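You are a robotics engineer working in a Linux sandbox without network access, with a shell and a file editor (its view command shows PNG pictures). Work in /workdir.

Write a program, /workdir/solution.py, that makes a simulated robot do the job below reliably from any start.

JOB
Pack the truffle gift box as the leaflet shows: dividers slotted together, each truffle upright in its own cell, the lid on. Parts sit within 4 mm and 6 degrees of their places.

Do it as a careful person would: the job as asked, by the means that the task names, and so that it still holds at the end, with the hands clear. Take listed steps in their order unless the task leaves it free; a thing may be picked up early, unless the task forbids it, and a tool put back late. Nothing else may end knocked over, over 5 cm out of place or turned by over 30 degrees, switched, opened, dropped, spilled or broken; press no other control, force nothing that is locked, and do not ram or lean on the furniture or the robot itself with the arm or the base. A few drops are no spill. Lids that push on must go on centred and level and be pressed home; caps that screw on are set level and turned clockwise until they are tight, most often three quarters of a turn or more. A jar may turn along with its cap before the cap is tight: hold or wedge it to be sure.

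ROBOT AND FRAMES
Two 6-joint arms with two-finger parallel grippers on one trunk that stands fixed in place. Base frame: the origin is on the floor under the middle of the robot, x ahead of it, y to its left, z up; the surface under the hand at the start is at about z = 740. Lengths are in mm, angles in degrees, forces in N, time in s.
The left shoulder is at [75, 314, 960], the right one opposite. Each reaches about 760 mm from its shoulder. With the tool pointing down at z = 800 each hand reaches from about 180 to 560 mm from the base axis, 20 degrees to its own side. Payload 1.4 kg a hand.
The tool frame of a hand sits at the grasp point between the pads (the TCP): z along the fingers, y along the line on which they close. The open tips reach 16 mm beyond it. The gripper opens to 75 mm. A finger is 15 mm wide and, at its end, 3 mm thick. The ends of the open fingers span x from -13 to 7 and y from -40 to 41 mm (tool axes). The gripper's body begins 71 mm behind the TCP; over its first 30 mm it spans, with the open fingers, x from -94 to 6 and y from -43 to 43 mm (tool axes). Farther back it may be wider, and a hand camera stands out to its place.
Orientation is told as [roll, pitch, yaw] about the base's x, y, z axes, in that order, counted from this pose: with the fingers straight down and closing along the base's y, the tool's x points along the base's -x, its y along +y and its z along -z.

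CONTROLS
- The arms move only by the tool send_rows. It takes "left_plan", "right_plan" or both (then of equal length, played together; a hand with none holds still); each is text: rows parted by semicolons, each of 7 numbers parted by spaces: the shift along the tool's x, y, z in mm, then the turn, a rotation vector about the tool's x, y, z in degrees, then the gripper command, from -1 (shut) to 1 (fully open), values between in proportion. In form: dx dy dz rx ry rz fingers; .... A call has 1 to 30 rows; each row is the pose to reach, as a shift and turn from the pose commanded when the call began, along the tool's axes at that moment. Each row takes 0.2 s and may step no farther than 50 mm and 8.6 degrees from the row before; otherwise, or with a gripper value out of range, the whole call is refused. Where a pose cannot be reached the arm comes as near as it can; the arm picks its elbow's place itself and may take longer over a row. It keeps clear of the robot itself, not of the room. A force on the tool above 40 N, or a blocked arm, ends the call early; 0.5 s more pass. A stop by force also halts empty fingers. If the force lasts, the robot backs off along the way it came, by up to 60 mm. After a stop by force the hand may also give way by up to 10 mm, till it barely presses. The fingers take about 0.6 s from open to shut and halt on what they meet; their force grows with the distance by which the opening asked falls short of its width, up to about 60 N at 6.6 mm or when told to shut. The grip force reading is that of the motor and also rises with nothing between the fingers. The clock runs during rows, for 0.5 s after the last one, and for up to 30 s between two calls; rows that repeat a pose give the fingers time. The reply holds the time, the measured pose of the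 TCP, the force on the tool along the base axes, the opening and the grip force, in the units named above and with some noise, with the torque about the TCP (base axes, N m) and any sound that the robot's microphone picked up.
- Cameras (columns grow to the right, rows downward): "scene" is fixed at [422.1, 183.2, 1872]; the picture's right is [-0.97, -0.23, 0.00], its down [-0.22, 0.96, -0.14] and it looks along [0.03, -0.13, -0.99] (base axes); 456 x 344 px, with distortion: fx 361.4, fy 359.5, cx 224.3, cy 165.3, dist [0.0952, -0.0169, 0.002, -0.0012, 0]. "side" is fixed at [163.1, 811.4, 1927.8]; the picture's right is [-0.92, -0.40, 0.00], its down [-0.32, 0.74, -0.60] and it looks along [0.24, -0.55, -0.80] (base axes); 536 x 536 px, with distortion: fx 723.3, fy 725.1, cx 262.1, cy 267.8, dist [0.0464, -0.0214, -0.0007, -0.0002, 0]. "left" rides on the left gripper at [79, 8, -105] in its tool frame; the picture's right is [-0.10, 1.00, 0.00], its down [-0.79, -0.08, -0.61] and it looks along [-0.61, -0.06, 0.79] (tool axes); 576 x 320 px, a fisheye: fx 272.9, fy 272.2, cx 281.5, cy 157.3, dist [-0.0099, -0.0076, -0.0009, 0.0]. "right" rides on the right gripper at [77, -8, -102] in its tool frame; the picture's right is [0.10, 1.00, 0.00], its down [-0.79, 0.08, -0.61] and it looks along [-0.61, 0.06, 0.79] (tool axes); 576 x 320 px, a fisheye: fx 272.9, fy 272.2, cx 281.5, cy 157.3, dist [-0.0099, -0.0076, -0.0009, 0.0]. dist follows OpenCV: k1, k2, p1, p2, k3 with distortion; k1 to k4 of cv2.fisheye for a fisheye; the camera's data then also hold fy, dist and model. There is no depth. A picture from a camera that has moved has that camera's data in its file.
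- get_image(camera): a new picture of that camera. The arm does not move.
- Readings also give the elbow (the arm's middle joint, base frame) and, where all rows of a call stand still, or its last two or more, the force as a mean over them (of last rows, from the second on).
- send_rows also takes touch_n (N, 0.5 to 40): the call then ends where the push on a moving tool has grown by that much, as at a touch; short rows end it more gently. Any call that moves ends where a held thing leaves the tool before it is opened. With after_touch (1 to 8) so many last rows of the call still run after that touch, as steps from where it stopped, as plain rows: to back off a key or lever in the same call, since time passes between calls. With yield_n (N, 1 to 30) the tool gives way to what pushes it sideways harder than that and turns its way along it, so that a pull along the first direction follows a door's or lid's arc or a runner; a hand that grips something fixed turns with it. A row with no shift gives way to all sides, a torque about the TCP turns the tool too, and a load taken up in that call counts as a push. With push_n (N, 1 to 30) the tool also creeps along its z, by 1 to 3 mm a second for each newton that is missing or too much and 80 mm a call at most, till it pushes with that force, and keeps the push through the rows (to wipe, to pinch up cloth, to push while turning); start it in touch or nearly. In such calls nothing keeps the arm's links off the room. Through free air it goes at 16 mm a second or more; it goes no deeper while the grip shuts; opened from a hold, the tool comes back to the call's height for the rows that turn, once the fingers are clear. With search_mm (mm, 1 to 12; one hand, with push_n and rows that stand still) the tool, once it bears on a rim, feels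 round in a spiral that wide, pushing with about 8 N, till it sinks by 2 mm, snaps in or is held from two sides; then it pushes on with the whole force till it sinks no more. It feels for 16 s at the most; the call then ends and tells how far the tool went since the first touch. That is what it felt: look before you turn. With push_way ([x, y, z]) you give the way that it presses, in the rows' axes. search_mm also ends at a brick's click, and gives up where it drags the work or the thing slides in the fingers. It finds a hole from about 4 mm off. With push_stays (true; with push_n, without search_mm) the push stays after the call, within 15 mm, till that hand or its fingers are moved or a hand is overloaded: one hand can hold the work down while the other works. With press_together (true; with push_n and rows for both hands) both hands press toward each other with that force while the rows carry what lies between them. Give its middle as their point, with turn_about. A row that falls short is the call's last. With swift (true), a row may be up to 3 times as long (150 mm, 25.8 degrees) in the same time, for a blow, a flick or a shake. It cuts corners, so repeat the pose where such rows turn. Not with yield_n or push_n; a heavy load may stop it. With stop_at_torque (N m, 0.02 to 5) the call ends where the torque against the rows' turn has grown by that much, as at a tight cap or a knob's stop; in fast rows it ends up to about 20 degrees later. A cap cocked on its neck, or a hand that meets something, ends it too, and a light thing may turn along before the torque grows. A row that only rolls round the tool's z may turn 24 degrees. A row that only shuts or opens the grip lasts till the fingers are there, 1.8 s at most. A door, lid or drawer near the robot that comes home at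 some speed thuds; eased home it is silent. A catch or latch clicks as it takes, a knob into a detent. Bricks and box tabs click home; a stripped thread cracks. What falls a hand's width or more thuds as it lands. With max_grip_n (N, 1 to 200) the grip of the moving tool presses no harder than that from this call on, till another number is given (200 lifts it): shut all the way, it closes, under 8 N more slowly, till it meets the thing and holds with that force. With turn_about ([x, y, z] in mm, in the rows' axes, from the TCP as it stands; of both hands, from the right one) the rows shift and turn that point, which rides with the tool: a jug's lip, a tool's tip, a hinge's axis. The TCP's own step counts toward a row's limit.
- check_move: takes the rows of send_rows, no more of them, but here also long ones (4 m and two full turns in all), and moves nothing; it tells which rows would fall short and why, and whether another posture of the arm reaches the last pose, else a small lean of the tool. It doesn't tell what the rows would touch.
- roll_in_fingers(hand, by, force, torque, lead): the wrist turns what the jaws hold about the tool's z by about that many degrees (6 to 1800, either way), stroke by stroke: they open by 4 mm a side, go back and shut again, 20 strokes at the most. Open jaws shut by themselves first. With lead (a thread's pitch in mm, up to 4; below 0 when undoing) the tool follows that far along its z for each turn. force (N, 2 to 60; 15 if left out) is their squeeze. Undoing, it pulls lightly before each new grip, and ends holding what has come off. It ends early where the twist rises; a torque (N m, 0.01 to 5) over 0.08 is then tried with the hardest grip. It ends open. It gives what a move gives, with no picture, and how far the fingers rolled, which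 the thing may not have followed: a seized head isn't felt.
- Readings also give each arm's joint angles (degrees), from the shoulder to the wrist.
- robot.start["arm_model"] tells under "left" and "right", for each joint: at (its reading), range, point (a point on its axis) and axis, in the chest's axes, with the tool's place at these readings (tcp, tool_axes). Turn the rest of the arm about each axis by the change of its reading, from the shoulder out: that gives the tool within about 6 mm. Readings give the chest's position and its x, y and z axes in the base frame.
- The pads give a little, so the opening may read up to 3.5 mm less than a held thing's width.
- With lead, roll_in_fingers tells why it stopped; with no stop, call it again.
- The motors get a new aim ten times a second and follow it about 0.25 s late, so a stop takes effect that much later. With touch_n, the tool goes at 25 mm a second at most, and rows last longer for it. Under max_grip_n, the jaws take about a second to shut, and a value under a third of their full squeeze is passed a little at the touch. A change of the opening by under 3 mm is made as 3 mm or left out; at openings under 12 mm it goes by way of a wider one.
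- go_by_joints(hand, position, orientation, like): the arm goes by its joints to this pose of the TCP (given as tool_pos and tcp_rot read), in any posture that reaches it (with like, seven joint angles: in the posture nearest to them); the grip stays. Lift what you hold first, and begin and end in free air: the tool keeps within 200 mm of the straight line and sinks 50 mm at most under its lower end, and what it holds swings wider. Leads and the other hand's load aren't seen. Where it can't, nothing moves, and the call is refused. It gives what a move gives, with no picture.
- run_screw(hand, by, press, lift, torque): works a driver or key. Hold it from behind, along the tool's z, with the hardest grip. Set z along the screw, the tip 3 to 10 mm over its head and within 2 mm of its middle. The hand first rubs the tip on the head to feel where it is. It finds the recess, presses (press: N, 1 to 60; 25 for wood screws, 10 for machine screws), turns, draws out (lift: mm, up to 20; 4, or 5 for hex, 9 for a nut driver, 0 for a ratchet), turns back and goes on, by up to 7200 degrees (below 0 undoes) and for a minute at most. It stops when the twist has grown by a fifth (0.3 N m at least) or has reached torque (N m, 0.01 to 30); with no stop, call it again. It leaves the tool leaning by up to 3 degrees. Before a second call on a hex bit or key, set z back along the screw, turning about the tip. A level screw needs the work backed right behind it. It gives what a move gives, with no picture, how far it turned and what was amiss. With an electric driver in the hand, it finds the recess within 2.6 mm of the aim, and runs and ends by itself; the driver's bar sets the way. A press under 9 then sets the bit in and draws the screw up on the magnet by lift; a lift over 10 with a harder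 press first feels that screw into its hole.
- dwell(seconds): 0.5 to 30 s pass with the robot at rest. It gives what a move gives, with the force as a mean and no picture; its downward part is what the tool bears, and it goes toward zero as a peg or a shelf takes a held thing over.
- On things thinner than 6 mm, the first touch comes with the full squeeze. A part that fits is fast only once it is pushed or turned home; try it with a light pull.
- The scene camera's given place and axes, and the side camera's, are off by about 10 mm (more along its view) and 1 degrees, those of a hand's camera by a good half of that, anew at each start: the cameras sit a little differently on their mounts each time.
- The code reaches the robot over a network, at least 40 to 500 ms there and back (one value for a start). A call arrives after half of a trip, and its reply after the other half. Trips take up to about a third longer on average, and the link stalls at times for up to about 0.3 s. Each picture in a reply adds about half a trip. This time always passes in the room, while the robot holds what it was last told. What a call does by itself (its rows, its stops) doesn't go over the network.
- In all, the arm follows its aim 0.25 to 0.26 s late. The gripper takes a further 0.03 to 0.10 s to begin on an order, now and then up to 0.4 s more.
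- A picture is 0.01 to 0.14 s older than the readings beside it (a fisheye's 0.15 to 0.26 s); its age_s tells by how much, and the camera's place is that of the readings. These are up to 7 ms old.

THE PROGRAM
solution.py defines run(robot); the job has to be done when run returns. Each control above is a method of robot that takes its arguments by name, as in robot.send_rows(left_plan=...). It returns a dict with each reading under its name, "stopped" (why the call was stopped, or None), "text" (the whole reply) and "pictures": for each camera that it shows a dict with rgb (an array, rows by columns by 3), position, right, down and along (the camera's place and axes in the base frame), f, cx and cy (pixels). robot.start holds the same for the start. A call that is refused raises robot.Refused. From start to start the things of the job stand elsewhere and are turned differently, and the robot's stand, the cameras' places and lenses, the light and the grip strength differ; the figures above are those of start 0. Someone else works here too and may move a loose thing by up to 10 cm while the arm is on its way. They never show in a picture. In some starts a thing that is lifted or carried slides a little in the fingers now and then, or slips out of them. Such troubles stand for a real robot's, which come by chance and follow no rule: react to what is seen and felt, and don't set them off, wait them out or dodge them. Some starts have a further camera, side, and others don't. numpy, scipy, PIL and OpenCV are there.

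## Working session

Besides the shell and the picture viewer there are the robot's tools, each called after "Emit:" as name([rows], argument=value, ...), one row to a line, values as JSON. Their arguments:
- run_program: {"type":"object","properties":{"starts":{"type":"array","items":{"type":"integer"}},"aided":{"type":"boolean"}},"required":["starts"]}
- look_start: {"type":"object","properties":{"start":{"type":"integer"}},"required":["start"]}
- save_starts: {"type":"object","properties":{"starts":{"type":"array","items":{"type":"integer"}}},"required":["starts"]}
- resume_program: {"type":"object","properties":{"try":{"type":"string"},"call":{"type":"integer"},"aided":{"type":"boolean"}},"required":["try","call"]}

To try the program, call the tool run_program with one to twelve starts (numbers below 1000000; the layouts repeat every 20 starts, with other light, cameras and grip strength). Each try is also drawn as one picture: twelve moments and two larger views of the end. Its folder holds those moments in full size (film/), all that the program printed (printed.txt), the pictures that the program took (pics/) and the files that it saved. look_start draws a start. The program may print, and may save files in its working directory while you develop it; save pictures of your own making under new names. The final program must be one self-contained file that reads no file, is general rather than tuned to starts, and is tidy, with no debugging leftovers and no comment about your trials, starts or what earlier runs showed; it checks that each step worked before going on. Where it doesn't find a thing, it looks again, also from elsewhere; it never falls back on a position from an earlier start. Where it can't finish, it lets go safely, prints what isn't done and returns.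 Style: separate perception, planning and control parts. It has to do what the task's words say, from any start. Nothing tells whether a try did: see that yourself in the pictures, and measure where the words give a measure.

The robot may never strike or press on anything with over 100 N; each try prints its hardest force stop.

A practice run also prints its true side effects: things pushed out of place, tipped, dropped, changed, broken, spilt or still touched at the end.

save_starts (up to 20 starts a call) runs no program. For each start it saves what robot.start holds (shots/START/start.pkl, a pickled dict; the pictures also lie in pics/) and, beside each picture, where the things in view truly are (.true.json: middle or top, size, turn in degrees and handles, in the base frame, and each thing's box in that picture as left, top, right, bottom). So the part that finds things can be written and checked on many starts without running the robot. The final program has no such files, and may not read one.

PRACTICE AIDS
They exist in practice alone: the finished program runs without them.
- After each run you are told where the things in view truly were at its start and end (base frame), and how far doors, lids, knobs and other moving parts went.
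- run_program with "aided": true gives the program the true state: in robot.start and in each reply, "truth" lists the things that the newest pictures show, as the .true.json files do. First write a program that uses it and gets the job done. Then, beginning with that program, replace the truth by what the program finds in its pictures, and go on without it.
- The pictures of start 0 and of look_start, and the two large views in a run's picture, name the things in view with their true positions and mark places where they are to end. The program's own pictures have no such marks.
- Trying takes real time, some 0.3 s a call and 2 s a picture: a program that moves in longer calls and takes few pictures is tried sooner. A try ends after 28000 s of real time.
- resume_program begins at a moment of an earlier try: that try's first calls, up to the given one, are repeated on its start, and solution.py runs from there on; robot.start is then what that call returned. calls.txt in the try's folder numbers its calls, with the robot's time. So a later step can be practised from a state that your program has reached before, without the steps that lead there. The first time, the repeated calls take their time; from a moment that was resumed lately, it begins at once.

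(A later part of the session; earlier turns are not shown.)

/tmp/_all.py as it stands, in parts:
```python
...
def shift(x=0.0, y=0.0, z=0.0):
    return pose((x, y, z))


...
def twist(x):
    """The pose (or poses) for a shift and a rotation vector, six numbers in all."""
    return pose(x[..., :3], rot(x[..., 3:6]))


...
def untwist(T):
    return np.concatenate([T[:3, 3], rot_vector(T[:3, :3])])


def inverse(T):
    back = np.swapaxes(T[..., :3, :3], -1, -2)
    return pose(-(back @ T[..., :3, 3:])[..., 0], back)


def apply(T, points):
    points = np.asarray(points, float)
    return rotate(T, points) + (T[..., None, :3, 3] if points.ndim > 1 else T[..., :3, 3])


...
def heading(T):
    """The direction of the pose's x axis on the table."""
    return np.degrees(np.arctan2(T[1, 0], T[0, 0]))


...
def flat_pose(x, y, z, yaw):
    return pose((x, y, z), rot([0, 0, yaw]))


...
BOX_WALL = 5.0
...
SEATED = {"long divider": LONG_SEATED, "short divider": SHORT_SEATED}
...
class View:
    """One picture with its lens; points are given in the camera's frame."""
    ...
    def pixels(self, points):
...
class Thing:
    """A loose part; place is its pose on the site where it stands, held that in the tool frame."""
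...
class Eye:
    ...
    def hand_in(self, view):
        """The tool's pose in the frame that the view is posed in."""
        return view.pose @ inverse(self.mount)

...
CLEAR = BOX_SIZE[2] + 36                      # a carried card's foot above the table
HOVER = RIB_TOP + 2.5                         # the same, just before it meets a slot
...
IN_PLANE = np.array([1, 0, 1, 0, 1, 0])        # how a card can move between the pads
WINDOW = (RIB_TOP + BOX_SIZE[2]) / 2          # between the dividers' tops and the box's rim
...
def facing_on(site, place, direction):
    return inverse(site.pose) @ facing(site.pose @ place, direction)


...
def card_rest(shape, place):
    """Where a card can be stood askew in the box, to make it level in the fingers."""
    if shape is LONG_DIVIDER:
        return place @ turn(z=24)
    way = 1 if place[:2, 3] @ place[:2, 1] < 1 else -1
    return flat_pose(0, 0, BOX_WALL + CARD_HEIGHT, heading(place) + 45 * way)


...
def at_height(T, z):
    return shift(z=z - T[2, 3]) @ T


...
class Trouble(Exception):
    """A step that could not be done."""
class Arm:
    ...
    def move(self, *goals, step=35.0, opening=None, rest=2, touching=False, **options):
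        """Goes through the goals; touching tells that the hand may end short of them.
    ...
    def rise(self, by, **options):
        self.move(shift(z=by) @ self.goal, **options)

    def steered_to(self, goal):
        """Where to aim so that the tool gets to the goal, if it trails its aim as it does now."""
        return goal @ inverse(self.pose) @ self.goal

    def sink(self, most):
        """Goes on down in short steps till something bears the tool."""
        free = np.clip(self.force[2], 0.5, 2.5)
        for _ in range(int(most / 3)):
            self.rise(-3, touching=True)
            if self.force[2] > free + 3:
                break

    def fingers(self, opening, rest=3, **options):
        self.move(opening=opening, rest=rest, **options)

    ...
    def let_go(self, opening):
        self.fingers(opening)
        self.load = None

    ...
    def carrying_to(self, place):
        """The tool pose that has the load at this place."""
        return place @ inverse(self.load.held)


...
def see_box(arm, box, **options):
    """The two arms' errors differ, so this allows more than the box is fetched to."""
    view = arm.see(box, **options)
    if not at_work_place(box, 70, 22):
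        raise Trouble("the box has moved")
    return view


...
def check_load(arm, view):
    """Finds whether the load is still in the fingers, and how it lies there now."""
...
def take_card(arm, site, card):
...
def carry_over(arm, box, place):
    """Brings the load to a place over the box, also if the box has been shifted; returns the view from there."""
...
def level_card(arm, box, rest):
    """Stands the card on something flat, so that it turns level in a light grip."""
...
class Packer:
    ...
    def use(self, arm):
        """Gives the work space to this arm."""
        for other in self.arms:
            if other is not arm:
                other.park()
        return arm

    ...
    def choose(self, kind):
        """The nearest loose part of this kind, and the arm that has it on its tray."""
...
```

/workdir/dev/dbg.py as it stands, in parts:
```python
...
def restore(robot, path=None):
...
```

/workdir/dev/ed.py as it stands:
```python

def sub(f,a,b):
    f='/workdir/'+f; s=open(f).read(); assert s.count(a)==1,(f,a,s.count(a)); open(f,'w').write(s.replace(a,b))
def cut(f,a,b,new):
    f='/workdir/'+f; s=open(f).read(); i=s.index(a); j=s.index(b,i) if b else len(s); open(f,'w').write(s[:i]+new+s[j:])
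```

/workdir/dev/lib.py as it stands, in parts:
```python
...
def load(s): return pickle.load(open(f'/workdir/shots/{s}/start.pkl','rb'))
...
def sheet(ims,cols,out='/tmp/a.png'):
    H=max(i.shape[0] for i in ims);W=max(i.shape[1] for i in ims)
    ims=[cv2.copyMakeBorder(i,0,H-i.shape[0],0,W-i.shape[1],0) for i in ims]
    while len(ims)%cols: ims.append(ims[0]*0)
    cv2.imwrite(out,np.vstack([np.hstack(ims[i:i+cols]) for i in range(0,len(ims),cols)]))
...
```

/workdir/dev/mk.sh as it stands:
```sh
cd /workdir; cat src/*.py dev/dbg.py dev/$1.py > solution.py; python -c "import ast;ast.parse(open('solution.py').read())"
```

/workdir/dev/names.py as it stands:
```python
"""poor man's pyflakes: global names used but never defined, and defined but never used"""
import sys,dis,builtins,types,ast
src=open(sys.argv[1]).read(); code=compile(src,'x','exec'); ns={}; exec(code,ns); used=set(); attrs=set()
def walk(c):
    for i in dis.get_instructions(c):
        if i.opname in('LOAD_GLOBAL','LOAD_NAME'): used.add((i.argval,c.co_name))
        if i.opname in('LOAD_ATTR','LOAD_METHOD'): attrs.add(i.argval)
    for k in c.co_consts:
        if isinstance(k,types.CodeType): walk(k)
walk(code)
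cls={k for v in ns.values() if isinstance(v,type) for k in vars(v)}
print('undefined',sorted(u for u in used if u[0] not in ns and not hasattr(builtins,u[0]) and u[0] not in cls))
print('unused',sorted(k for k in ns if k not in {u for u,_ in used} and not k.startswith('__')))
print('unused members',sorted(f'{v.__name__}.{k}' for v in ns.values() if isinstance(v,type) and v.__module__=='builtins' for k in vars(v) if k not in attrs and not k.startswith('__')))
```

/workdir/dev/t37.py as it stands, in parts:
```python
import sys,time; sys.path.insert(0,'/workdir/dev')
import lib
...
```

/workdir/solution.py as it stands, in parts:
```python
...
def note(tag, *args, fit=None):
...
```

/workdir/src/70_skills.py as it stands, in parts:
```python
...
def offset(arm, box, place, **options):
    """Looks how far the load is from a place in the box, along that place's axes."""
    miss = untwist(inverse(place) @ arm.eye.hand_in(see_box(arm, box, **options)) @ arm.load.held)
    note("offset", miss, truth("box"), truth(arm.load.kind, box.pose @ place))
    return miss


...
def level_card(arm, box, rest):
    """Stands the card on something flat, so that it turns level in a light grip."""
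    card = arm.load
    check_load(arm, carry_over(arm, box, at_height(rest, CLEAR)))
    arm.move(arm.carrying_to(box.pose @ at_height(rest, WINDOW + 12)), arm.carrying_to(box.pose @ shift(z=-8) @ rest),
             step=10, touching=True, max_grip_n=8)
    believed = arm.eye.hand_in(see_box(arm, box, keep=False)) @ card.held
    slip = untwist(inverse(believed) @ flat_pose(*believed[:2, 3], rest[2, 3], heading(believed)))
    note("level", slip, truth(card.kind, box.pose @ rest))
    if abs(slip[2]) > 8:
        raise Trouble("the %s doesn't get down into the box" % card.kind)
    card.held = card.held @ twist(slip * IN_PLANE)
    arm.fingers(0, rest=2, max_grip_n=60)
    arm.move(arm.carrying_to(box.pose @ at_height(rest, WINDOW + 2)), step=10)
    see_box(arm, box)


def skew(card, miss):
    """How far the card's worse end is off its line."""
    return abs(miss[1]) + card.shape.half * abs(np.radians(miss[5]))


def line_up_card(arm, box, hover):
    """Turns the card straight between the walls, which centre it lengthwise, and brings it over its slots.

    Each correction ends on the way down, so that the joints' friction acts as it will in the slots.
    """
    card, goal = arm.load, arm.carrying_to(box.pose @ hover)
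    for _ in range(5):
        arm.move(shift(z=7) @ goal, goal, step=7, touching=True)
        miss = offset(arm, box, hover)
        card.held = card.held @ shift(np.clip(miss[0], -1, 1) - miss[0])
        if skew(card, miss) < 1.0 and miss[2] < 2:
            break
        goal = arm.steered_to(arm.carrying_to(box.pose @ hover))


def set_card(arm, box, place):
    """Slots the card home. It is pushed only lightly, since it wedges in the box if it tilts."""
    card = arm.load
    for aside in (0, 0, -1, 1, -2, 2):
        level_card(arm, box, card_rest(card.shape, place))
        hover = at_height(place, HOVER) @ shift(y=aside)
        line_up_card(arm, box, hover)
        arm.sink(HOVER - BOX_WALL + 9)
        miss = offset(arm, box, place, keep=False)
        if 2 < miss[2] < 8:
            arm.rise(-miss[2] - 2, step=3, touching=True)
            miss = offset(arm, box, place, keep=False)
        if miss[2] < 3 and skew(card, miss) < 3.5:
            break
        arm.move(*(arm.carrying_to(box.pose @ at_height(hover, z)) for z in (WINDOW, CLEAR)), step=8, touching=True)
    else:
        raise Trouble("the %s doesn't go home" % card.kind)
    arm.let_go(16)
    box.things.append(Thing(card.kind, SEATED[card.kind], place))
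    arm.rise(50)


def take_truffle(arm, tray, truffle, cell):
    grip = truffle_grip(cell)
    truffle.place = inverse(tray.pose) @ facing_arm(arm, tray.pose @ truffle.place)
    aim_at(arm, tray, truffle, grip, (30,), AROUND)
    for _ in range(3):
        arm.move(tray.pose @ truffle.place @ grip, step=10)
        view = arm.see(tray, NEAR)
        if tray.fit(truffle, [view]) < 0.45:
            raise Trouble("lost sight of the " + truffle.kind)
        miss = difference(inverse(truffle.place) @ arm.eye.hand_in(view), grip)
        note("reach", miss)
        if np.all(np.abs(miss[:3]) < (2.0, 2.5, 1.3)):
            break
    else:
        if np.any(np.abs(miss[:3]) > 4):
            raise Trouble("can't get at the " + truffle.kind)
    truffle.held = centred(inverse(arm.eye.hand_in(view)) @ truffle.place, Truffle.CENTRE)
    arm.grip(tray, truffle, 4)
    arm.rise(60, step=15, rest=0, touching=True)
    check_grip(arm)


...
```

```bash
cd /workdir; cat > dev/e14.py <<'E'


def held_truth():
    return [(*[int(v) for v in t['centre']], t['tilt']) for t in STATE['truth'] if 'short' in t['name'] and t['centre'][2] > 762]


def main(robot):
    job = restore(robot); box = job.box
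    _, _, kind, place = job.steps[0]
    arm, card = job.choose(kind); job.use(arm); take_card(arm, job.trays[arm], card)
    place = facing_on(box, place, -45 * arm.side); rest = card_rest(card.shape, place)
    level_card(arm, box, rest)
    def go(T, **k): arm.move(arm.carrying_to(box.pose @ T), **k)
    for grip, press in ((8, 12), (5, 11), (5, 8), (3, 10)):
        for sign in (1, -1):
            edge = place @ shift(7 * sign)
            go(at_height(rest, 50)); go(at_height(edge, 50)); go(at_height(edge, 21), step=6, touching=True); go(at_height(edge, 55), step=15)
            check_load(arm, carry_over(arm, box, at_height(rest, CLEAR))); before = held_truth()
            arm.move(arm.carrying_to(box.pose @ at_height(rest, WINDOW + 12)), arm.carrying_to(box.pose @ shift(z=-press) @ rest), step=10, touching=True, max_grip_n=grip)
            believed = arm.eye.hand_in(see_box(arm, box, keep=False)) @ card.held
            slip = untwist(inverse(believed) @ flat_pose(*believed[:2, 3], rest[2, 3], heading(believed)))
            print(grip, press, sign, before, '->', held_truth(), 'slip %.1f F %.0f' % (slip[2], arm.force[2]), 'grip', arm.reply['right_grip_force'], end=' ')
            card.held = card.held @ twist(slip * IN_PLANE)
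            arm.fingers(0, rest=2, max_grip_n=60); go(at_height(rest, WINDOW + 2), step=10); see_box(arm, box); print(held_truth())
E
sh dev/mk.sh e14
```

```text
(no output)
```

Emit:
resume_program(try="031_start115", call=166, aided=true)

```text
start 115: the program ran to its end; ended at 426 s after 104 calls; force stops 0; side effects: short divider is still touched; picture: runs/033_start115/film.png
truly, at the start (base frame, mm): gift box middle [576.0, 33.0, 759.0], turned -86.0 degrees; long divider middle [658.0, 350.0, 759.0], turned -90.0 degrees; long divider middle [698.0, 350.0, 759.0], turned -90.0 degrees; short divider middle [448.0, -275.0, 759.0], turned -90.0 degrees; short divider middle [483.0, -275.0, 759.0], turned -90.0 degrees; short divider middle [518.0, -275.0, 759.0], turned -90.0 degrees; carob truffle middle [468.0, 437.0, 763.0], turned -90.0 degrees; carob truffle middle [468.0, 379.0, 763.0], turned -90.0 degrees; carob truffle middle [468.0, 321.0, 763.0], turned -90.0 degrees; carob truffle middle [468.0, 263.0, 763.0], turned -90.0 degrees; coconut truffle middle [528.0, 437.0, 763.0], turned -90.0 degrees; coconut truffle middle [528.0, 379.0, 763.0], turned -90.0 degrees; coconut truffle middle [528.0, 321.0, 763.0], turned -90.0 degrees; coconut truffle middle [528.0, 263.0, 763.0], turned -90.0 degrees; raspberry truffle middle [588.0, 437.0, 763.0], turned -90.0 degrees; raspberry truffle middle [588.0, 379.0, 763.0], turned -90.0 degrees
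truly, at the end (base frame, mm): gift box middle [409.0, 17.0, 759.0], turned -87.0 degrees; long divider middle [431.0, 19.0, 756.0], turned -87.0 degrees; long divider middle [388.0, 17.0, 756.0], turned -87.0 degrees; short divider middle [410.0, 18.0, 756.0], turned -177.0 degrees; short divider middle [408.0, 16.0, 785.0], turned -133.0 degrees; short divider middle [518.0, -275.0, 759.0], turned -90.0 degrees; carob truffle middle [355.0, 438.0, 763.0], turned -91.0 degrees; carob truffle middle [354.0, 380.0, 763.0], turned -91.0 degrees; carob truffle middle [352.0, 322.0, 763.0], turned -91.0 degrees; carob truffle middle [351.0, 264.0, 763.0], turned -91.0 degrees; coconut truffle middle [415.0, 436.0, 763.0], turned -91.0 degrees; coconut truffle middle [414.0, 378.0, 763.0], turned -91.0 degrees; coconut truffle middle [412.0, 320.0, 763.0], turned -91.0 degrees; coconut truffle middle [411.0, 262.0, 763.0], turned -91.0 degrees; raspberry truffle middle [475.0, 435.0, 763.0], turned -91.0 degrees; raspberry truffle middle [474.0, 377.0, 763.0], turned -91.0 degrees
resumed /workdir/runs/031_start115/cp_18.pkl
8 12 1 [(413, 17, 829, 3)] -> [(410, 17, 778, 0)] slip 1.0 F 13 grip 10.6 [(408, 16, 784, 1)]
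8 12 -1 [(411, 16, 830, 7)] -> [(409, 15, 778, 0)] slip 1.6 F 13 grip 10.6 [(409, 15, 784, 0)]
5 11 1 [(410, 17, 828, 4)] -> [(409, 19, 778, 0)] slip 1.7 F 9 grip 7.0 [(408, 18, 783, 1)]
5 11 -1 [(413, 16, 831, 3)] -> [(410, 16, 778, 0)] slip 1.8 F 10 grip 7.1 [(408, 15, 784, 1)]
5 8 1 [(412, 20, 829, 4)] -> [(410, 19, 778, 0)] slip 1.6 F 6 grip 7.2 [(409, 18, 782, 1)]
5 8 -1 [(413, 19, 830, 6)] -> [(409, 17, 778, 0)] slip 1.1 F 9 grip 6.3 [(409, 17, 784, 0)]
3 10 1 [(410, 19, 829, 3)] -> [(411, 20, 778, 0)] slip 2.4 F 7 grip 5.1 [(410, 19, 784, 0)]
3 10 -1 [(412, 16, 832, 6)] -> [(409, 16, 778, 0)] slip 1.2 F 10 grip 6.7 [(408, 16, 785, 0)]
```

```bash
cd /workdir; cat > /tmp/p.py <<'E'
import sys; sys.path.insert(0,'/workdir/dev')
from ed import *
f='src/70_skills.py'
sub(f,'''shift(z=-8) @ rest),
             step=10, touching=True, max_grip_n=8)''','''shift(z=-10) @ rest),
             step=10, touching=True, max_grip_n=5)''')
cut(f,'def line_up_card(','def take_truffle(','''def line_up_card(arm, box, hover):
    """Turns the card straight between the walls, which centre it lengthwise, and brings it over its slots.

    Each correction ends on the way down, so that the joints' friction acts as it will in the slots.
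    Returns False if the card has come to rest on something.
    """
    card, goal = arm.load, arm.carrying_to(box.pose @ hover)
    arm.move(shift(z=2) @ goal, step=7, rest=0, touching=True)
    for _ in range(5):
        arm.move(shift(z=6) @ goal, goal, step=7, touching=True)
        miss = offset(arm, box, hover)
        if miss[2] > 2 and arm.force[2] > 6:
            return False
        card.held = card.held @ shift(np.clip(miss[0], -1, 1) - miss[0])
        if skew(card, miss) < 1.0 and miss[2] < 2:
            break
        goal = arm.steered_to(arm.carrying_to(box.pose @ hover))
    return True


def slot_card(arm, box, place):
    """Lowers the card and tells whether it is home. It is pushed only lightly, since it wedges in the box if it tilts."""
    arm.sink(HOVER - BOX_WALL + 9)
    miss = offset(arm, box, place, keep=False)
    if 2 < miss[2] < 8:
        arm.rise(-miss[2] - 2, step=3, touching=True)
        miss = offset(arm, box, place, keep=False)
    return miss[2] < 3 and skew(arm.load, miss) < 3.5


def set_card(arm, box, place):
    card = arm.load
    for aside in (0, 0, -1, 1, -2, 2):
        level_card(arm, box, card_rest(card.shape, place))
        hover = at_height(place, HOVER) @ shift(y=aside)
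        if line_up_card(arm, box, hover) and slot_card(arm, box, place):
            break
        arm.move(*(arm.carrying_to(box.pose @ at_height(hover, z)) for z in (WINDOW, CLEAR)), step=8, touching=True)
    else:
        raise Trouble("the %s doesn't go home" % card.kind)
    arm.let_go(16)
    box.things.append(Thing(card.kind, SEATED[card.kind], place))
    arm.rise(50)


''')
E
python /tmp/p.py; sh dev/mk.sh e8; python - <<'E'
# force at line-up looks in good attempts, to check the guard's threshold
import glob,re,numpy as np
F=[]
for r in sorted(glob.glob('/workdir/runs/0[23][81]_*')):
    if '021' in r or '115' in r or '112' in r: continue
    last=None
    for l in open(r+'/notes.txt'):
        p=l.split(); v=[np.array(x.split(),float) for x in re.findall(r'\[([^\(\]]*?)\]',l)[:3]] if p[2] in('move','offset') else None
        if p[2]=='move': last=v
        if p[2]=='offset' and last[0][2]>790 and v[0][2]>2 and v[0][2]<8: F.append(round(last[2][2],1))
print(len(F),sorted(F)[-8:])
E
```

```text
51 [np.float64(1.8), np.float64(1.9), np.float64(1.9), np.float64(2.0), np.float64(2.0), np.float64(2.1), np.float64(2.2), np.float64(2.2)]
```

Emit:
resume_program(try="031_start108", call=507, aided=true)

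```text
start 108: the program ran to its end; ended at 867 s after 57 calls; force stops 0; side effects: none; picture: runs/034_start108/film.png
truly, at the start (base frame, mm): gift box middle [546.0, 52.0, 759.0], turned -80.0 degrees; long divider middle [653.0, 345.0, 759.0], turned -92.0 degrees; long divider middle [693.0, 344.0, 759.0], turned -92.0 degrees; short divider middle [448.0, -275.0, 759.0], turned -90.0 degrees; short divider middle [483.0, -275.0, 759.0], turned -90.0 degrees; short divider middle [518.0, -275.0, 759.0], turned -90.0 degrees; carob truffle middle [466.0, 438.0, 763.0], turned -92.0 degrees; carob truffle middle [464.0, 380.0, 763.0], turned -92.0 degrees; carob truffle middle [462.0, 322.0, 763.0], turned -92.0 degrees; carob truffle middle [461.0, 264.0, 763.0], turned -92.0 degrees; coconut truffle middle [526.0, 436.0, 763.0], turned -92.0 degrees; coconut truffle middle [524.0, 378.0, 763.0], turned -92.0 degrees; coconut truffle middle [522.0, 320.0, 763.0], turned -92.0 degrees; coconut truffle middle [521.0, 262.0, 763.0], turned -92.0 degrees; raspberry truffle middle [586.0, 434.0, 763.0], turned -92.0 degrees; raspberry truffle middle [584.0, 376.0, 763.0], turned -92.0 degrees
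truly, at the end (base frame, mm): gift box middle [407.0, 20.0, 759.0], turned -92.0 degrees; long divider middle [429.0, 20.0, 756.0], turned -92.0 degrees; long divider middle [386.0, 21.0, 756.0], turned -92.0 degrees; short divider middle [408.0, 20.0, 756.0], turned 177.0 degrees; short divider middle [407.0, -22.0, 756.0], turned 179.0 degrees; short divider middle [409.0, 62.0, 756.0], turned 179.0 degrees; carob truffle middle [367.0, 85.0, 760.0], turned -124.0 degrees; carob truffle middle [363.0, -42.0, 760.0], turned -110.0 degrees; carob truffle middle [451.0, 82.0, 760.0], turned -103.0 degrees; carob truffle middle [448.0, -44.0, 760.0], turned -89.0 degrees; coconut truffle middle [365.0, 43.0, 760.0], turned -118.0 degrees; coconut truffle middle [448.0, -3.0, 760.0], turned -109.0 degrees; coconut truffle middle [410.0, 81.0, 760.0], turned 170.0 degrees; coconut truffle middle [405.0, -44.0, 760.0], turned -180.0 degrees; raspberry truffle middle [365.0, 0.0, 760.0], turned -114.0 degrees; raspberry truffle middle [449.0, 41.0, 760.0], turned -107.0 degrees
resumed /workdir/runs/031_start108/cp_01.pkl
```

```bash
cd /workdir; grep -E "move right| lid \[" runs/034_start108/notes.txt | cut -c1-150 | sed -n '4,9p;$p'; grep -E " lid \[" runs/034_start108/notes.txt | cut -c1-140; cat src/30_view.py src/35_fit.py src/40_find.py
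```

```text
 514  967 move right [ 647.62 -292.29  785.51] [ 0.23  1.31  2.54 -0.01 -0.08  0.04] [-4.7 -0.4  1.6] 47.90 None
 515  968 move right [ 647.04 -293.12  783.54] [-0.37  0.51  0.64 -0.01  0.12 -0.06] [-2.3 -0.7  1.4] 47.90 None
 517  974 move right [ 649.12 -292.53  783.01] [ 1.92  0.85 -0.28  0.17 -0.15  0.06] [-4.6 -0.5  1.8] 22.80 None
 518  979 move right [ 515.2  -292.75  877.52] [-2.07  0.61 -5.58 -0.02  0.36  0.33] [ 0.4 -0.4 -2.6] 22.80 None
 521  989 move right [398.62  14.01 828.45] [0.01 1.34 1.49 0.08 0.49 0.26] [-1.1 -0.2  0.2] 22.80 None
 522  991 lid [ -10.96   -7.79   58.39   -0.46   -1.32 -179.94] [(407, 19, 759, -92, 0)] []
 564 1082 move right [ 280.51 -311.76  869.97] [ 0.51 -1.61 -0.14 -0.05 -0.26 -0.43] [ 2.9  0.2 -0.6] 47.90 None
 522  991 lid [ -10.96   -7.79   58.39   -0.46   -1.32 -179.94] [(407, 19, 759, -92, 0)] []
 527 1000 lid [  0.28   0.92  41.91  -0.02   0.04 179.5 ] [(407, 19, 759, -92, 0)] []
 532 1008 lid [ -0.11  -1.16  42.04  -0.25   0.26 179.99] [(407, 19, 759, -92, 0)] []
 537 1017 lid [   0.81    0.37   43.37    0.27   -0.05 -179.77] [(407, 19, 759, -92, 0)] []
 539 1021 lid [   0.96    0.2    43.13    0.27   -0.03 -179.81] [(407, 19, 759, -92, 0)] []
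 541 1028 lid [   0.4     0.86   39.42   -0.18   -0.25 -179.77] [(407, 20, 759, -92, 0)] []
 543 1035 lid [   0.98   -0.5    43.93   -0.31   -1.57 -179.56] [(407, 20, 759, -92, 0)] []
 548 1043 lid [  1.29   1.44  44.12   0.03  -0.46 179.63] [(407, 20, 759, -92, 0)] []
 553 1051 lid [  0.4    0.2   42.33  -0.33  -0.09 179.93] [(407, 20, 759, -92, 0)] []
 555 1058 lid [  -1.97    0.46   30.42   -0.27   -0.33 -179.97] [(407, 20, 759, -92, 0)] []
 560 1076 lid [  -1.9     0.53   30.17   -0.29   -0.3  -179.99] [(407, 20, 759, -92, 0)] []


# ======================================================================
# Perception
# ======================================================================

DULL = 100.0


def warmth(colours):
    """Near 0 for grey things, about 0.2 for wood, more for gold card."""
    return (colours[..., 0] - colours[..., 2]) / (colours.sum(-1) + 30)


def yellowness(colours):
    """Below 0 for pink, near 0 for grey, about 0.12 for wood and 0.25 for gold card."""
    return (colours[..., 1] - colours[..., 2]) / (colours.sum(-1) + 30)


def goldness(colours):
    """About 0.1 more for gold card than for wood or grey, even where it glares."""
    return colours @ (-1, 2, -1) / (colours.sum(-1) + 80)


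class View:
    """One picture with its lens; points are given in the camera's frame."""

    BINS = 24

    def __init__(self, picture):
        self.rgb = np.asarray(picture["rgb"])
        self.height, self.width = self.rgb.shape[:2]
        self.focal = np.array([picture["f"], picture.get("fy", picture["f"])])
        self.centre = np.array([picture["cx"], picture["cy"]])
        self.dist = np.concatenate([np.asarray(picture.get("dist", []), float), np.zeros(5)])
        self.fisheye = picture.get("model") == "fisheye"
        axes = np.array([picture["right"], picture["down"], picture["along"]]).T
        self.pose = pose(picture["position"], Rotation.from_matrix(axes).as_matrix())
        self.image = cv2.GaussianBlur(self.rgb.astype(np.float32), (0, 0), 0.6)
        self.free = np.zeros(self.rgb.shape[:2], np.uint8)
        self.free[3:-3, 3:-3] = 1
        if self.fisheye:
            rows, columns = np.mgrid[:self.height, :self.width]
            self.free[np.hypot(columns - self.centre[0], rows - self.centre[1]) > 1.02 * self.focal[0]] = 0
        self.grey = np.full(3, 125.0)
        self._responses = {}

    def _shaded(self, levels):
        view = copy.copy(self)
        view.image, view._responses = np.repeat(levels[..., None], 3, 2).astype(np.float32), {}
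        return view

    @cached_property
    def tinted(self):
        """The same view with grey things bright, and wood and glare dark, whatever the light."""
        glare = np.maximum(self.image[..., 0] - 205, 0)
        return self._shaded(np.clip(170 - 450 * warmth(self.image) - 1.5 * glare, 20, 230))

    @cached_property
    def golden(self):
        """The same view with gold card bright and all else dark."""
        gold = goldness(cv2.GaussianBlur(self.image, (0, 0), 0.5))
        return self._shaded(np.clip(DULL + 1200 * (gold - np.median(gold[self.free > 0])), DULL, 230))

    def suited_to(self, shape):
        return self.tinted if shape is TRAY else self.golden if isinstance(shape, Divider) else self

    def _distort(self, x, y):
        k = self.dist
        r2 = x * x + y * y
        if self.fisheye:
            gain = 1 + r2 * (k[0] + r2 * (k[1] + r2 * (k[2] + r2 * k[3])))
            return x * gain, y * gain
        r2 = np.minimum(r2, 1.5)
        gain = 1 + r2 * (k[0] + r2 * (k[1] + r2 * k[4]))
        return (x * gain + 2 * k[2] * x * y + k[3] * (r2 + 2 * x * x),
                y * gain + k[2] * (r2 + 2 * y * y) + 2 * k[3] * x * y)

    def pixels(self, points):
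        x, y, z = points[..., 0], points[..., 1], points[..., 2]
        if self.fisheye:
            r = np.maximum(np.hypot(x, y), 1e-6)
            scale = np.minimum(np.arctan2(r, z), 1.6) / r
        else:
            scale = 1 / np.maximum(z, 1.0)
        return np.stack(self._distort(x * scale, y * scale), -1) * self.focal + self.centre

    def outline(self, points, tangents):
        """The pixels of edge points and the edges' normals in the picture."""
        at = self.pixels(points)
        along = unit(self.pixels(points + 0.5 * tangents) - at)
        return at, np.stack([-along[..., 1], along[..., 0]], -1)

    def _indices(self, at):
        return (np.clip(np.rint(at[..., 1]).astype(int), 0, self.height - 1),
                np.clip(np.rint(at[..., 0]).astype(int), 0, self.width - 1))

    def shows(self, at):
        return self.free[self._indices(at)] > 0

    def hide(self, corners, margin):
        """Leaves the convex hull of these points out of all later searches."""
        hull = cv2.convexHull(np.rint(self.pixels(corners)).astype(np.int32))
        cv2.fillConvexPoly(self.free, hull, 0)
        cv2.polylines(self.free, [hull], True, 0, 2 * margin + 1)
        self._responses = {}

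    def colours(self, at):
        count = at.size // 2
        rows = np.resize(at.astype(np.float32), (count // 256 + 1, 256, 2))
        found = cv2.remap(self.image, rows, None, cv2.INTER_LINEAR, borderMode=cv2.BORDER_REPLICATE)
        return found.reshape(-1, 3)[:count].reshape(at.shape[:-1] + (3,))

    def sample(self, points):
        """The colours at points of the frame that the view is posed in, and whether they show."""
        at = self.pixels(apply(inverse(self.pose), points))
        return self.colours(at), self.shows(at)

    def edge_response(self, at, normals, signed, blur):
        """How clearly an edge with this normal passes within some pixels of each place, 0 to 1."""
        if blur not in self._responses:
            self._responses[blur] = self._response_maps(blur)
        maps, rows, columns = self._responses[blur], *self._indices(at)
        if blur > 3:
            rows, columns = rows // 2, columns // 2
        bins = np.rint(np.arctan2(normals[..., 1], normals[..., 0]) * self.BINS / (2 * np.pi)).astype(int)
        reverse = maps[(bins + self.BINS // 2) % self.BINS, rows, columns]
        return np.maximum(maps[bins % self.BINS, rows, columns], np.where(signed, 0.3, 1.0) * reverse)

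    def _response_maps(self, blur):
        if 0 not in self._responses:
            smooth = cv2.GaussianBlur(self.image, (0, 0), 0.7)
            level = cv2.GaussianBlur(smooth.mean(2), (0, 0), 2)[..., None] + 25
            gx = cv2.Sobel(smooth, -1, 1, 0, scale=1 / 8) / level
            gy = cv2.Sobel(smooth, -1, 0, 1, scale=1 / 8) / level
            xx, xy, yy = (gx * gx).sum(2), (gx * gy).sum(2), (gy * gy).sum(2)
            strength = (xx + yy) / (xx + yy + 0.045 ** 2) * self.free
            direction = 0.5 * np.arctan2(2 * xy, xx - yy)
            direction += np.pi * (gx.sum(2) * np.cos(direction) + gy.sum(2) * np.sin(direction) < 0)
            angles = np.arange(self.BINS, dtype=np.float32) * np.float32(2 * np.pi / self.BINS)
            self._responses[0] = strength * np.exp(16 * (np.cos(direction - angles[:, None, None]) - 1))
        maps = self._responses[0]
        if blur > 3:
            maps = np.maximum.reduce([maps[:, i:i + self.height - 1:2, j:j + self.width - 1:2] for i in (0, 1) for j in (0, 1)])
            maps, blur = np.pad(maps, ((0, 0), (0, 1), (0, 1))), blur // 2
        disc = cv2.getStructuringElement(cv2.MORPH_ELLIPSE, (2 * (blur // 2) + 1,) * 2)
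        return np.array([cv2.GaussianBlur(cv2.dilate(m, disc), (0, 0), 0.6 * blur) for m in maps])

    def edges_near(self, at, normals, signed, reach, count=4):
        """The offsets along the normals and the strengths of the clearest edges within reach."""
        steps = np.arange(-reach - 1.5, reach + 1.6, 0.5)
        line = at[:, None] + steps[:, None] * normals[:, None]
        along = np.stack([normals[:, 1], -normals[:, 0]], -1)[:, None]
        profile = sum(self.colours(line + d * along) for d in (-1.5, -0.5, 0.5, 1.5)) / 4
        rise = profile[:, 4:] + profile[:, 3:-1] - profile[:, 1:-3] - profile[:, :-4]
        slope = np.linalg.norm(rise, axis=2) / (3 * (profile.mean((1, 2))[:, None] + 25))
        before, here, after = slope[:, :-2], slope[:, 1:-1], slope[:, 2:]
        peak = (here > before) & (here >= after) & self.shows(line[:, 3:-3])
        peak &= ~signed[:, None] | (rise[:, 1:-1] @ (0.45, 0.45, 0.1) > 0)
        offsets = steps[3:-3] + 0.25 * (after - before) / np.maximum(2 * here - before - after, 1e-9)
        strength = np.where(peak, here, 0.0)
        best = np.argsort(-strength, 1)[:, :count]
        strength = np.take_along_axis(strength, best, 1)
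        return np.where(strength > 0, np.take_along_axis(offsets, best, 1), 0.0), strength


class Fit:
    """Fits parameters so that modelled edges fall on the edges in pictures.

    A sight is (view, edges, placer): placer(x) gives the edges' pose in the
    view's camera frame. spread holds the prior standard deviations of x round zero;
    slack is how many pixels the model itself may be off.
    """

    def __init__(self, sights, spread, x=None, slack=1.0):
        self.sights = [sight for sight in sights if len(sight[1])]
        self.spread, self.slack = np.asarray(spread, float), slack
        self.x = np.zeros(len(self.spread)) if x is None else x
        self.covariance = np.diag(self.spread ** 2)
        self.shown = self.matched = [np.zeros(0, bool) for _ in self.sights]

    def _outlines(self, x, stride=1):
        outlines = []
        for view, edges, placer in self.sights:
            T = placer(x)
            outlines.append(view.outline(apply(T, edges.points[::stride]), rotate(T, edges.tangents[::stride])))
        return outlines

    def _jacobian(self, at, normals):
        nudged = self.x + 0.01 * np.eye(len(self.x))
        pixels = np.concatenate([view.pixels(apply(placer(nudged), edges.points))
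                                 for view, edges, placer in self.sights], 1)
        return ((pixels - at) * normals).sum(2).T / 0.01

    def _scores(self, xs, blur, stride):
        responses = [view.edge_response(at, normals, edges.signed[::stride], blur)
                     for (view, edges, _), (at, normals) in zip(self.sights, self._outlines(xs, stride))]
        return np.concatenate(responses, -1).mean(-1) - 0.002 * ((xs / self.spread) ** 2).sum(-1)

    def search(self, draws=2000, blurs=(12, 8, 4, 2), finalists=6):
        """Finds the parameters from afar: random draws that narrow in, then a fit of the best."""
        if not self.sights:
            return self
        random = np.random.default_rng(0)
        stride = max(1, sum(len(edges) for _, edges, _ in self.sights) // 130)
        xs = random.normal(size=(draws, len(self.x))) * self.spread * 1.2
        xs[0] = self.x
        at, normals = (np.vstack(part) for part in zip(*self._outlines(self.x)))
        jacobian = self._jacobian(at, normals)
        stiffness = jacobian.T @ jacobian / len(at)
        for blur in blurs:
            best = self._distinct(xs, self._scores(xs, blur, stride), stiffness, blur / 3, 40)
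            steps = np.linalg.inv(stiffness * 9 / blur ** 2 + np.diag(6 / self.spread ** 2))
            xs = np.repeat(best, 30, 0)
            xs = np.vstack([best, xs + random.normal(size=xs.shape) @ np.linalg.cholesky(steps).T])
        results = []
        for x in [self.x, *self._distinct(xs, self._scores(xs, blurs[-1], stride), stiffness, 2.5, finalists)]:
            self.x = x
            self.refine((5, 3, 2))
            results.append((self.weights.sum() - 0.5 * ((self.x / self.spread) ** 2).sum(), self.x))
        self.x = max(results, key=lambda result: result[0])[1]
        return self.refine((2, 2))

    @staticmethod
    def _distinct(xs, scores, stiffness, gap, count):
        """The best of xs that lie at least gap pixels from each other."""
        xs, chosen = xs[np.argsort(-scores)], []
        while len(xs) and len(chosen) < count:
            chosen.append(xs[0])
            away = xs - xs[0]
            xs = xs[((away @ stiffness) * away).sum(1) > gap ** 2]
        return np.array(chosen)

    def refine(self, reaches=(6, 4, 2.5, 2)):
        for reach in reaches if self.sights else ():
            self._step(max(reach, 2 * self.slack))
        return self

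    def _step(self, reach):
        outlines = self._outlines(self.x)
        self.shown = [view.shows(at) for (view, _, _), (at, _) in zip(self.sights, outlines)]
        found = [view.edges_near(at, normals, edges.signed, reach)
                 for (view, edges, _), (at, normals) in zip(self.sights, outlines)]
        at, normals = (np.vstack(part) for part in zip(*outlines))
        offsets, strengths = (np.vstack(part) for part in zip(*found))
        clear = strengths ** 2 / (strengths ** 2 + 0.04 ** 2) * np.concatenate(self.shown)[:, None]
        jacobian = self._jacobian(at, normals)
        prior = np.diag(self.spread ** -2.0)
        step = np.zeros(len(self.x))
        rows = np.arange(len(at))
        for width in np.geomspace(0.6 * reach, max(0.25 * reach, 0.8 * self.slack), 5):
            misses = offsets - (jacobian @ step)[:, None]
            weights = clear / (1 + (misses / width) ** 2) ** 2
            chosen = weights.argmax(1)
            weight = weights[rows, chosen] / max(width, 1.0) ** 2
            information = jacobian.T @ (jacobian * weight[:, None]) + prior
            step = np.linalg.solve(information, jacobian.T @ (weight * offsets[rows, chosen]) - prior @ self.x)
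        self.x = self.x + step
        self.covariance = np.linalg.inv(information)
        self.weights = weights[rows, chosen]
        good = (np.abs(offsets[rows, chosen] - jacobian @ step) < self.slack) & (clear[rows, chosen] > 0.2)
        self.matched = np.split(good, np.cumsum([len(s) for s in self.shown])[:-1])

    @property
    def support(self):
        """The share of the visible model edges that the pictures confirm."""
        return sum(m.sum() for m in self.matched) / max(10, sum(s.sum() for s in self.shown))

    @property
    def quality(self):
        """How clear and close the matched edges are, over all modelled ones, 0 to 1."""
        return self.weights.mean() if self.sights else 0.0

    @property
    def deviation(self):
        return np.sqrt(np.diag(self.covariance))


def sweep(view, shape, z, xs, ys, yaws, count):
    """The level poses on a grid where the shape's outline agrees best with the picture."""
    back = inverse(view.pose)
    edges = visible_edges([(shape, np.eye(4))], np.array([0.3, 0.2, view.pose[2, 3] - z]))
    edges = edges[::max(1, len(edges) // 70)]
    places = np.stack(np.meshgrid(xs, ys, [z]), -1).reshape(-1, 3)
    scores = []
    for yaw in yaws:
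        T = back @ pose(places, rot([0, 0, yaw]))
        at, normals = view.outline(apply(T, edges.points), rotate(T, edges.tangents))
        scores.append(view.edge_response(at, normals, edges.signed, 4).mean(-1))
    scores, found = np.array(scores), []
    for _ in range(count):
        i, k = np.unravel_index(scores.argmax(), scores.shape)
        found.append(flat_pose(*places[k], yaws[i]))
        near = np.linalg.norm(places - places[k], axis=1) < 25
        scores[np.ix_(np.abs(wrap(yaws - yaws[i], 180)) < 20, near)] = -1
    return found


def find_from_afar(view, shape, z):
    """Likely poses of a large thing in a fixed camera's picture, as (quality, pose), the best first."""
    view = view.suited_to(shape)
    back, found = inverse(view.pose), []
    for guess in sweep(view, shape, z, np.arange(280, 760, 12.0), np.arange(-540, 541, 12.0), np.arange(-90, 90, 7.5), 16):
        edges = visible_edges([(shape, np.eye(4))], apply(inverse(guess), view.pose[:3, 3]))
        fit = Fit([(view, edges, lambda x: back @ guess @ planar(x) @ pose(x[..., 3:] * (0, 0, 1)))], (8, 8, 5, 10))
        fit.refine((4, 3, 2, 1.5))
        found.append((fit.quality, guess @ planar(fit.x)))
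    return sorted(found, key=lambda item: -item[0])


def apart(a, b):
    return np.linalg.norm(a[:2, 3] - b[:2, 3])


def overview(view):
    """The poses of the box, the lid and the left and right tray; None for what doesn't show."""
    def best(candidates, least, allowed):
        return next((T for quality, T in candidates if quality > least and allowed(T)), None)

    trays = find_from_afar(view, TRAY, TABLE_Z)
    lid = best(find_from_afar(view, LID, TABLE_Z + TRAY_SIZE[2]), 0.55, lambda T: True)
    found = {"left": best(trays, 0.55, lambda T: T[1, 3] > 100), "right": best(trays, 0.55, lambda T: T[1, 3] < -100), "lid": lid}
    found["box"] = best(find_from_afar(view, BOX, TABLE_Z), 0.22,
                        lambda T: all(other is None or apart(T, other) > 130 for other in found.values()))
    return found
```

```bash
cd /workdir; cat > src/05_head.py <<'E'
"""Packs the truffle gift box: five dividers, twelve truffles, the lid.

The fixed cameras tell roughly where the box, the lid and the trays are. All fine
work goes by the hand cameras: edge models of the parts are fitted to their
pictures, which also corrects the errors of the arms' own readings.

Parts: geometry, models, perception, planning, control (arm, skills, job).
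"""
E
cat > dev/final.py <<'E'
"""builds the final solution.py: src without the dev hooks"""
import ast,glob
s=''.join(open(f).read() for f in sorted(glob.glob('/workdir/src/*.py')))
drop=set()
for n in ast.walk(ast.parse(s)):
    if isinstance(n,ast.Expr) and isinstance(n.value,ast.Call) and getattr(n.value.func,'id','') in('note','checkpoint'):
        drop|=set(range(n.lineno,n.end_lineno+1))
s=''.join(l for k,l in enumerate(s.splitlines(True),1) if k not in drop)
ast.parse(s); assert 'truth' not in s and 'note(' not in s and 'open(' not in s
open('/workdir/solution.py','w').write(s); print(len(s),'bytes',s.count('\n'),'lines; longest',max(map(len,s.splitlines())))
E
python dev/final.py; python dev/names.py solution.py; python -m pyflakes solution.py 2>&1 | head; python - <<'E'
import ast
t=ast.parse(open('/workdir/solution.py').read())
for f in ast.walk(t):
    if isinstance(f,ast.FunctionDef):
        st={n.id for n in ast.walk(f) if isinstance(n,ast.Name) and isinstance(n.ctx,ast.Store)}|{a.arg for a in f.args.args}
        ld={n.id for n in ast.walk(f) if isinstance(n,ast.Name) and isinstance(n.ctx,ast.Load)}
        if st-ld-{'_','self'}: print(f.name,st-ld-{'_','self'})
E
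awk 'length>125' solution.py | wc -l; grep -n "^# [A-Z]" solution.py
```

```text
98556 bytes 2194 lines; longest 140
undefined []
unused ['run', 'tilt']
unused members ['Fit.deviation']
python3.13: No module named pyflakes
righting_grips {'cost'}
outline {'eye'}
13
21:# Geometry: poses are 4 x 4 matrices, lengths mm, angles degrees
163:# The things of the job, each in its own frame: origin under its middle, x along it
429:# Perception
826:# How far a look may correct (the site's shift, its turn, the hand's height, its lean).
945:# Colours against the trays' grey, as the logarithms of red over green, blue over green, and green.
1114:# Planning
1128:# Places from which to look at the box: ahead, aside, height, yaw.
1132:# The leaflet: the parts in their order, as (kind, place in the box's frame).
1312:# Control
```

```bash
cd /workdir; awk 'length>125 {print FILENAME":"FNR": "$0}' src/*.py | grep -v "note(" | cut -c1-175; find runs/031_start113 -maxdepth 1 -type f ! -name 'fit_*' ! -name 'cp_*' -printf '%f %s\n'; ls runs/031_start113/film | head -20 | tr '\n' ' '; cat dev/t26.py; python - <<'E'
import sys; sys.path.insert(0,'/workdir/dev')
from lib import *
import os
print([s for s in range(20) if os.path.exists(f'/workdir/shots/{s}/start.pkl')])
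print([(s,'side' in load(s)['pictures']) for s in range(20)])
E
```

```text
src/25_shapes.py:117:                     edges += Edges.line([(end, middle + 1.6 * side, h) for h in (BOX_WALL + 2, RIB_TOP - 3)], 3, (0, side, 0))
src/25_shapes.py:127:         self.stretches = stops = np.sort([*whole[0]] + [slot + side for slot in slots for side in (-2.5, 2.5)]).reshape(-1, 2)
src/25_shapes.py:169:         return sum((Edges.line([side * across + (0, 0, z) for z in (KNOB_FOOT, KNOB_TOP - 3)], 2) for side in (1, -1)), self.edges)
src/30_view.py:144:             maps = np.maximum.reduce([maps[:, i:i + self.height - 1:2, j:j + self.width - 1:2] for i in (0, 1) for j in (0, 1)])
src/40_find.py:46:     found = {"left": best(trays, 0.55, lambda T: T[1, 3] > 100), "right": best(trays, 0.55, lambda T: T[1, 3] < -100), "lid": lid}
src/45_eye.py:65:             return Fit([(view.suited_to(thing.shape), visible_edges([(thing.shape, T)], view.pose[:3, 3], others).moved(inverse(T)),
src/50_survey.py:8:              "cup": (0.15, -0.13, -1.4), "pale wood": (0.17, -0.26, -0.3), "wood": (0.25, -0.45, -0.4), "gold": (0.25, -1.0, -0.5)}
src/50_survey.py:23:     return np.stack(np.meshgrid(*(np.arange(-half, half, GRID_STEP) for half in (half_length, half_width)), [z]), -1)[:, :, 0]
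src/55_plan.py:127:     return [(shape, T) for shape, T in parts if not isinstance(shape, Truffle) or np.linalg.norm((T - goal)[:3, 3]) > TRUFFLE_RADIUS]
src/55_plan.py:160:             options.append((left + away / 20 + abs(pitch - 20) / 20 + abs(roll) / 6 - 3 * room - 30 * min(room, 0), yaw, pitch, roll, last))
src/55_plan.py:176:     return inverse(tray.pose) @ max(spots, key=lambda T: min(clearance(apply(T, points), others), 14) - apart(T, tray.pose) / 100)
src/70_skills.py:106:     arm.move(shift(6) @ card_grip(flat_pose(*arm.pose[:2, 3], start[2, 3], heading(start)), depth=18), step=10, touching=True)
src/80_job.py:119:                      if thing.kind == kind and thing.shape not in TOPPLED and np.linalg.norm((thing.place - place)[:3, 3]) < 12), None)
calls.txt 13812
solution.py 104889
notes.txt 103387
printed.txt 0
log.pkl 120591285
film.png 1526793
00_0s.png 01_35s.png 02_81s.png 03_131s.png 04_189s.png 05_273s.png 06_376s.png 07_525s.png 08_722s.png 09_846s.png 10_991s.png 11_1119s.png import glob,re,sys,numpy as np
np.set_printoptions(precision=1,suppress=True,linewidth=170)
def arrs(l): return [np.array(a.split(),float) for a in re.findall(r'\[([-\d. e]+)\]',l)]
allr=[]
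for r in sorted(sum((glob.glob(f'/workdir/runs/{a}*') for a in sys.argv[1:]),[])):
    L=open(r+'/notes.txt').read().splitlines(); rows=[]
    for i,l in enumerate(L):
        if ' placed ' in l:
            m=arrs(l)[0]; al=float(re.search(r'\] (-?[\d.]+)',l).group(1))
            loc=arrs([x for x in L[:i] if ' locate ' in x][-1])[0]
            ih=arrs([x for x in L[:i] if ' in_hand ' in x][-1])[0]
            rows.append((m[0]-al,m[1],al,ih[0],ih[2]))
    if rows:
        R=np.array(rows); allr.append(R[:12]); print(r[-3:],'x',R[:12,0],'y',R[:12,1])
R=np.vstack(allr); print(R.mean(0),R.std(0)); print(np.corrcoef(R.T).round(2)*100)
print('within-run sd',np.sqrt(np.mean([a.var(0) for a in allr],0)))
F=np.array([a[:,:2] for a in allr if len(a)==12]); print('by cell',F.mean(0).T, (F-F.mean(0)).std((0,1)))
[0, 1, 2, 3, 4, 5, 6, 7, 8, 9, 10, 11, 12, 13, 14, 15, 16, 17, 18, 19]
[(0, True), (1, True), (2, True), (3, True), (4, True), (5, True), (6, True), (7, True), (8, True), (9, True), (10, True), (11, True), (12, True), (13, True), (14, True), (15, True), (16, True), (17, True), (18, True), (19, True)]
```

```bash
cd /workdir; python - <<'E'
import sys; sys.path.insert(0,'/workdir/dev')
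from lib import *
ims=[]
for s in range(20):
    best=None
    for cam in ('side','scene'):
        v=View(load(s)['pictures'][cam]); c=v.image
        pink=((c[...,0]-c[...,1])>35)&((c[...,2]-c[...,1])>-2)
        reg=np.zeros(pink.shape,np.uint8)
        cv2.fillConvexPoly(reg,cv2.convexHull(np.rint(v.pixels(apply(inverse(v.pose),[(x,y,z) for x,z in((730,770),(900,1050),(780,770),(800,1050)) for y in(-250,200)]))).astype(np.int32)),1)
        m=cv2.GaussianBlur((pink*reg).astype(np.float32),(0,0),6); y,x=np.unravel_index(m.argmax(),m.shape)
        if best is None or m.max()>best[0]*1.3: best=(m.max(),v,x,y)
    _,v,x,y=best
    im=cv2.resize(cv2.getRectSubPix(v.rgb[...,::-1].copy(),(50,50),(float(x),float(y))),None,fx=4,fy=4,interpolation=cv2.INTER_CUBIC)
    cv2.putText(im,str(s),(4,16),0,0.6,(255,0,0),2); ims.append(im)
sheet(ims,7)
E
```

```text
(no output)
```

View /tmp/a.png

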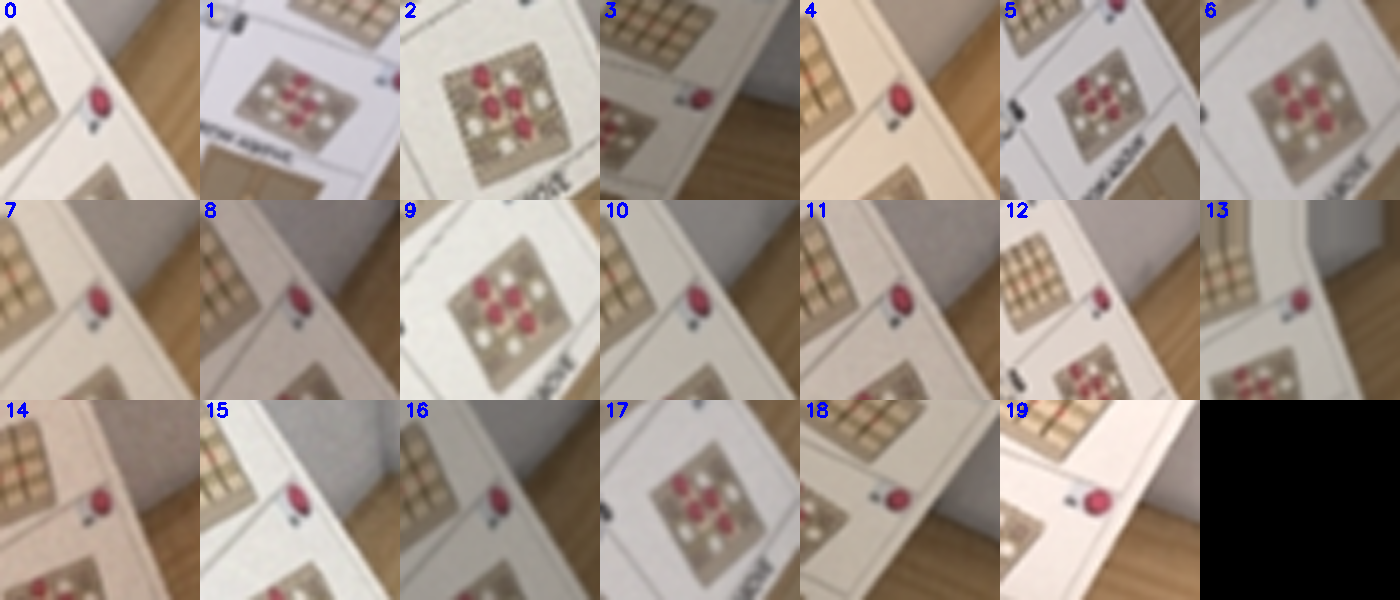

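```bash
cd /workdir; python - <<'E'
import sys; sys.path.insert(0,'/workdir/dev')
from lib import *
ims=[]
for s in (0,3,4,7,8,10,11,12,13,14,15,16,18,19):
    v=View(load(s)['pictures']['side']); c=v.image
    pink=((c[...,0]-c[...,1])>22)&((c[...,2]-c[...,1])>-6)&((c[...,0]-c[...,1])>0.22*c[...,0])
    reg=np.zeros(pink.shape,np.uint8)
    cv2.fillConvexPoly(reg,cv2.convexHull(np.rint(v.pixels(apply(inverse(v.pose),[(x,y,z) for x,z in((730,770),(900,1050),(780,770),(800,1050)) for y in(-250,200)]))).astype(np.int32)),1)
    m=cv2.GaussianBlur((pink*reg).astype(np.float32),(0,0),14); y,x=np.unravel_index(m.argmax(),m.shape)
    im=cv2.resize(cv2.getRectSubPix(v.rgb[...,::-1].copy(),(80,80),(float(x),float(y))),None,fx=2.5,fy=2.5,interpolation=cv2.INTER_CUBIC)
    cv2.putText(im,str(s),(4,16),0,0.6,(255,0,0),2); ims.append(im)
sheet(ims,7)
E
```

```text
(no output)
```

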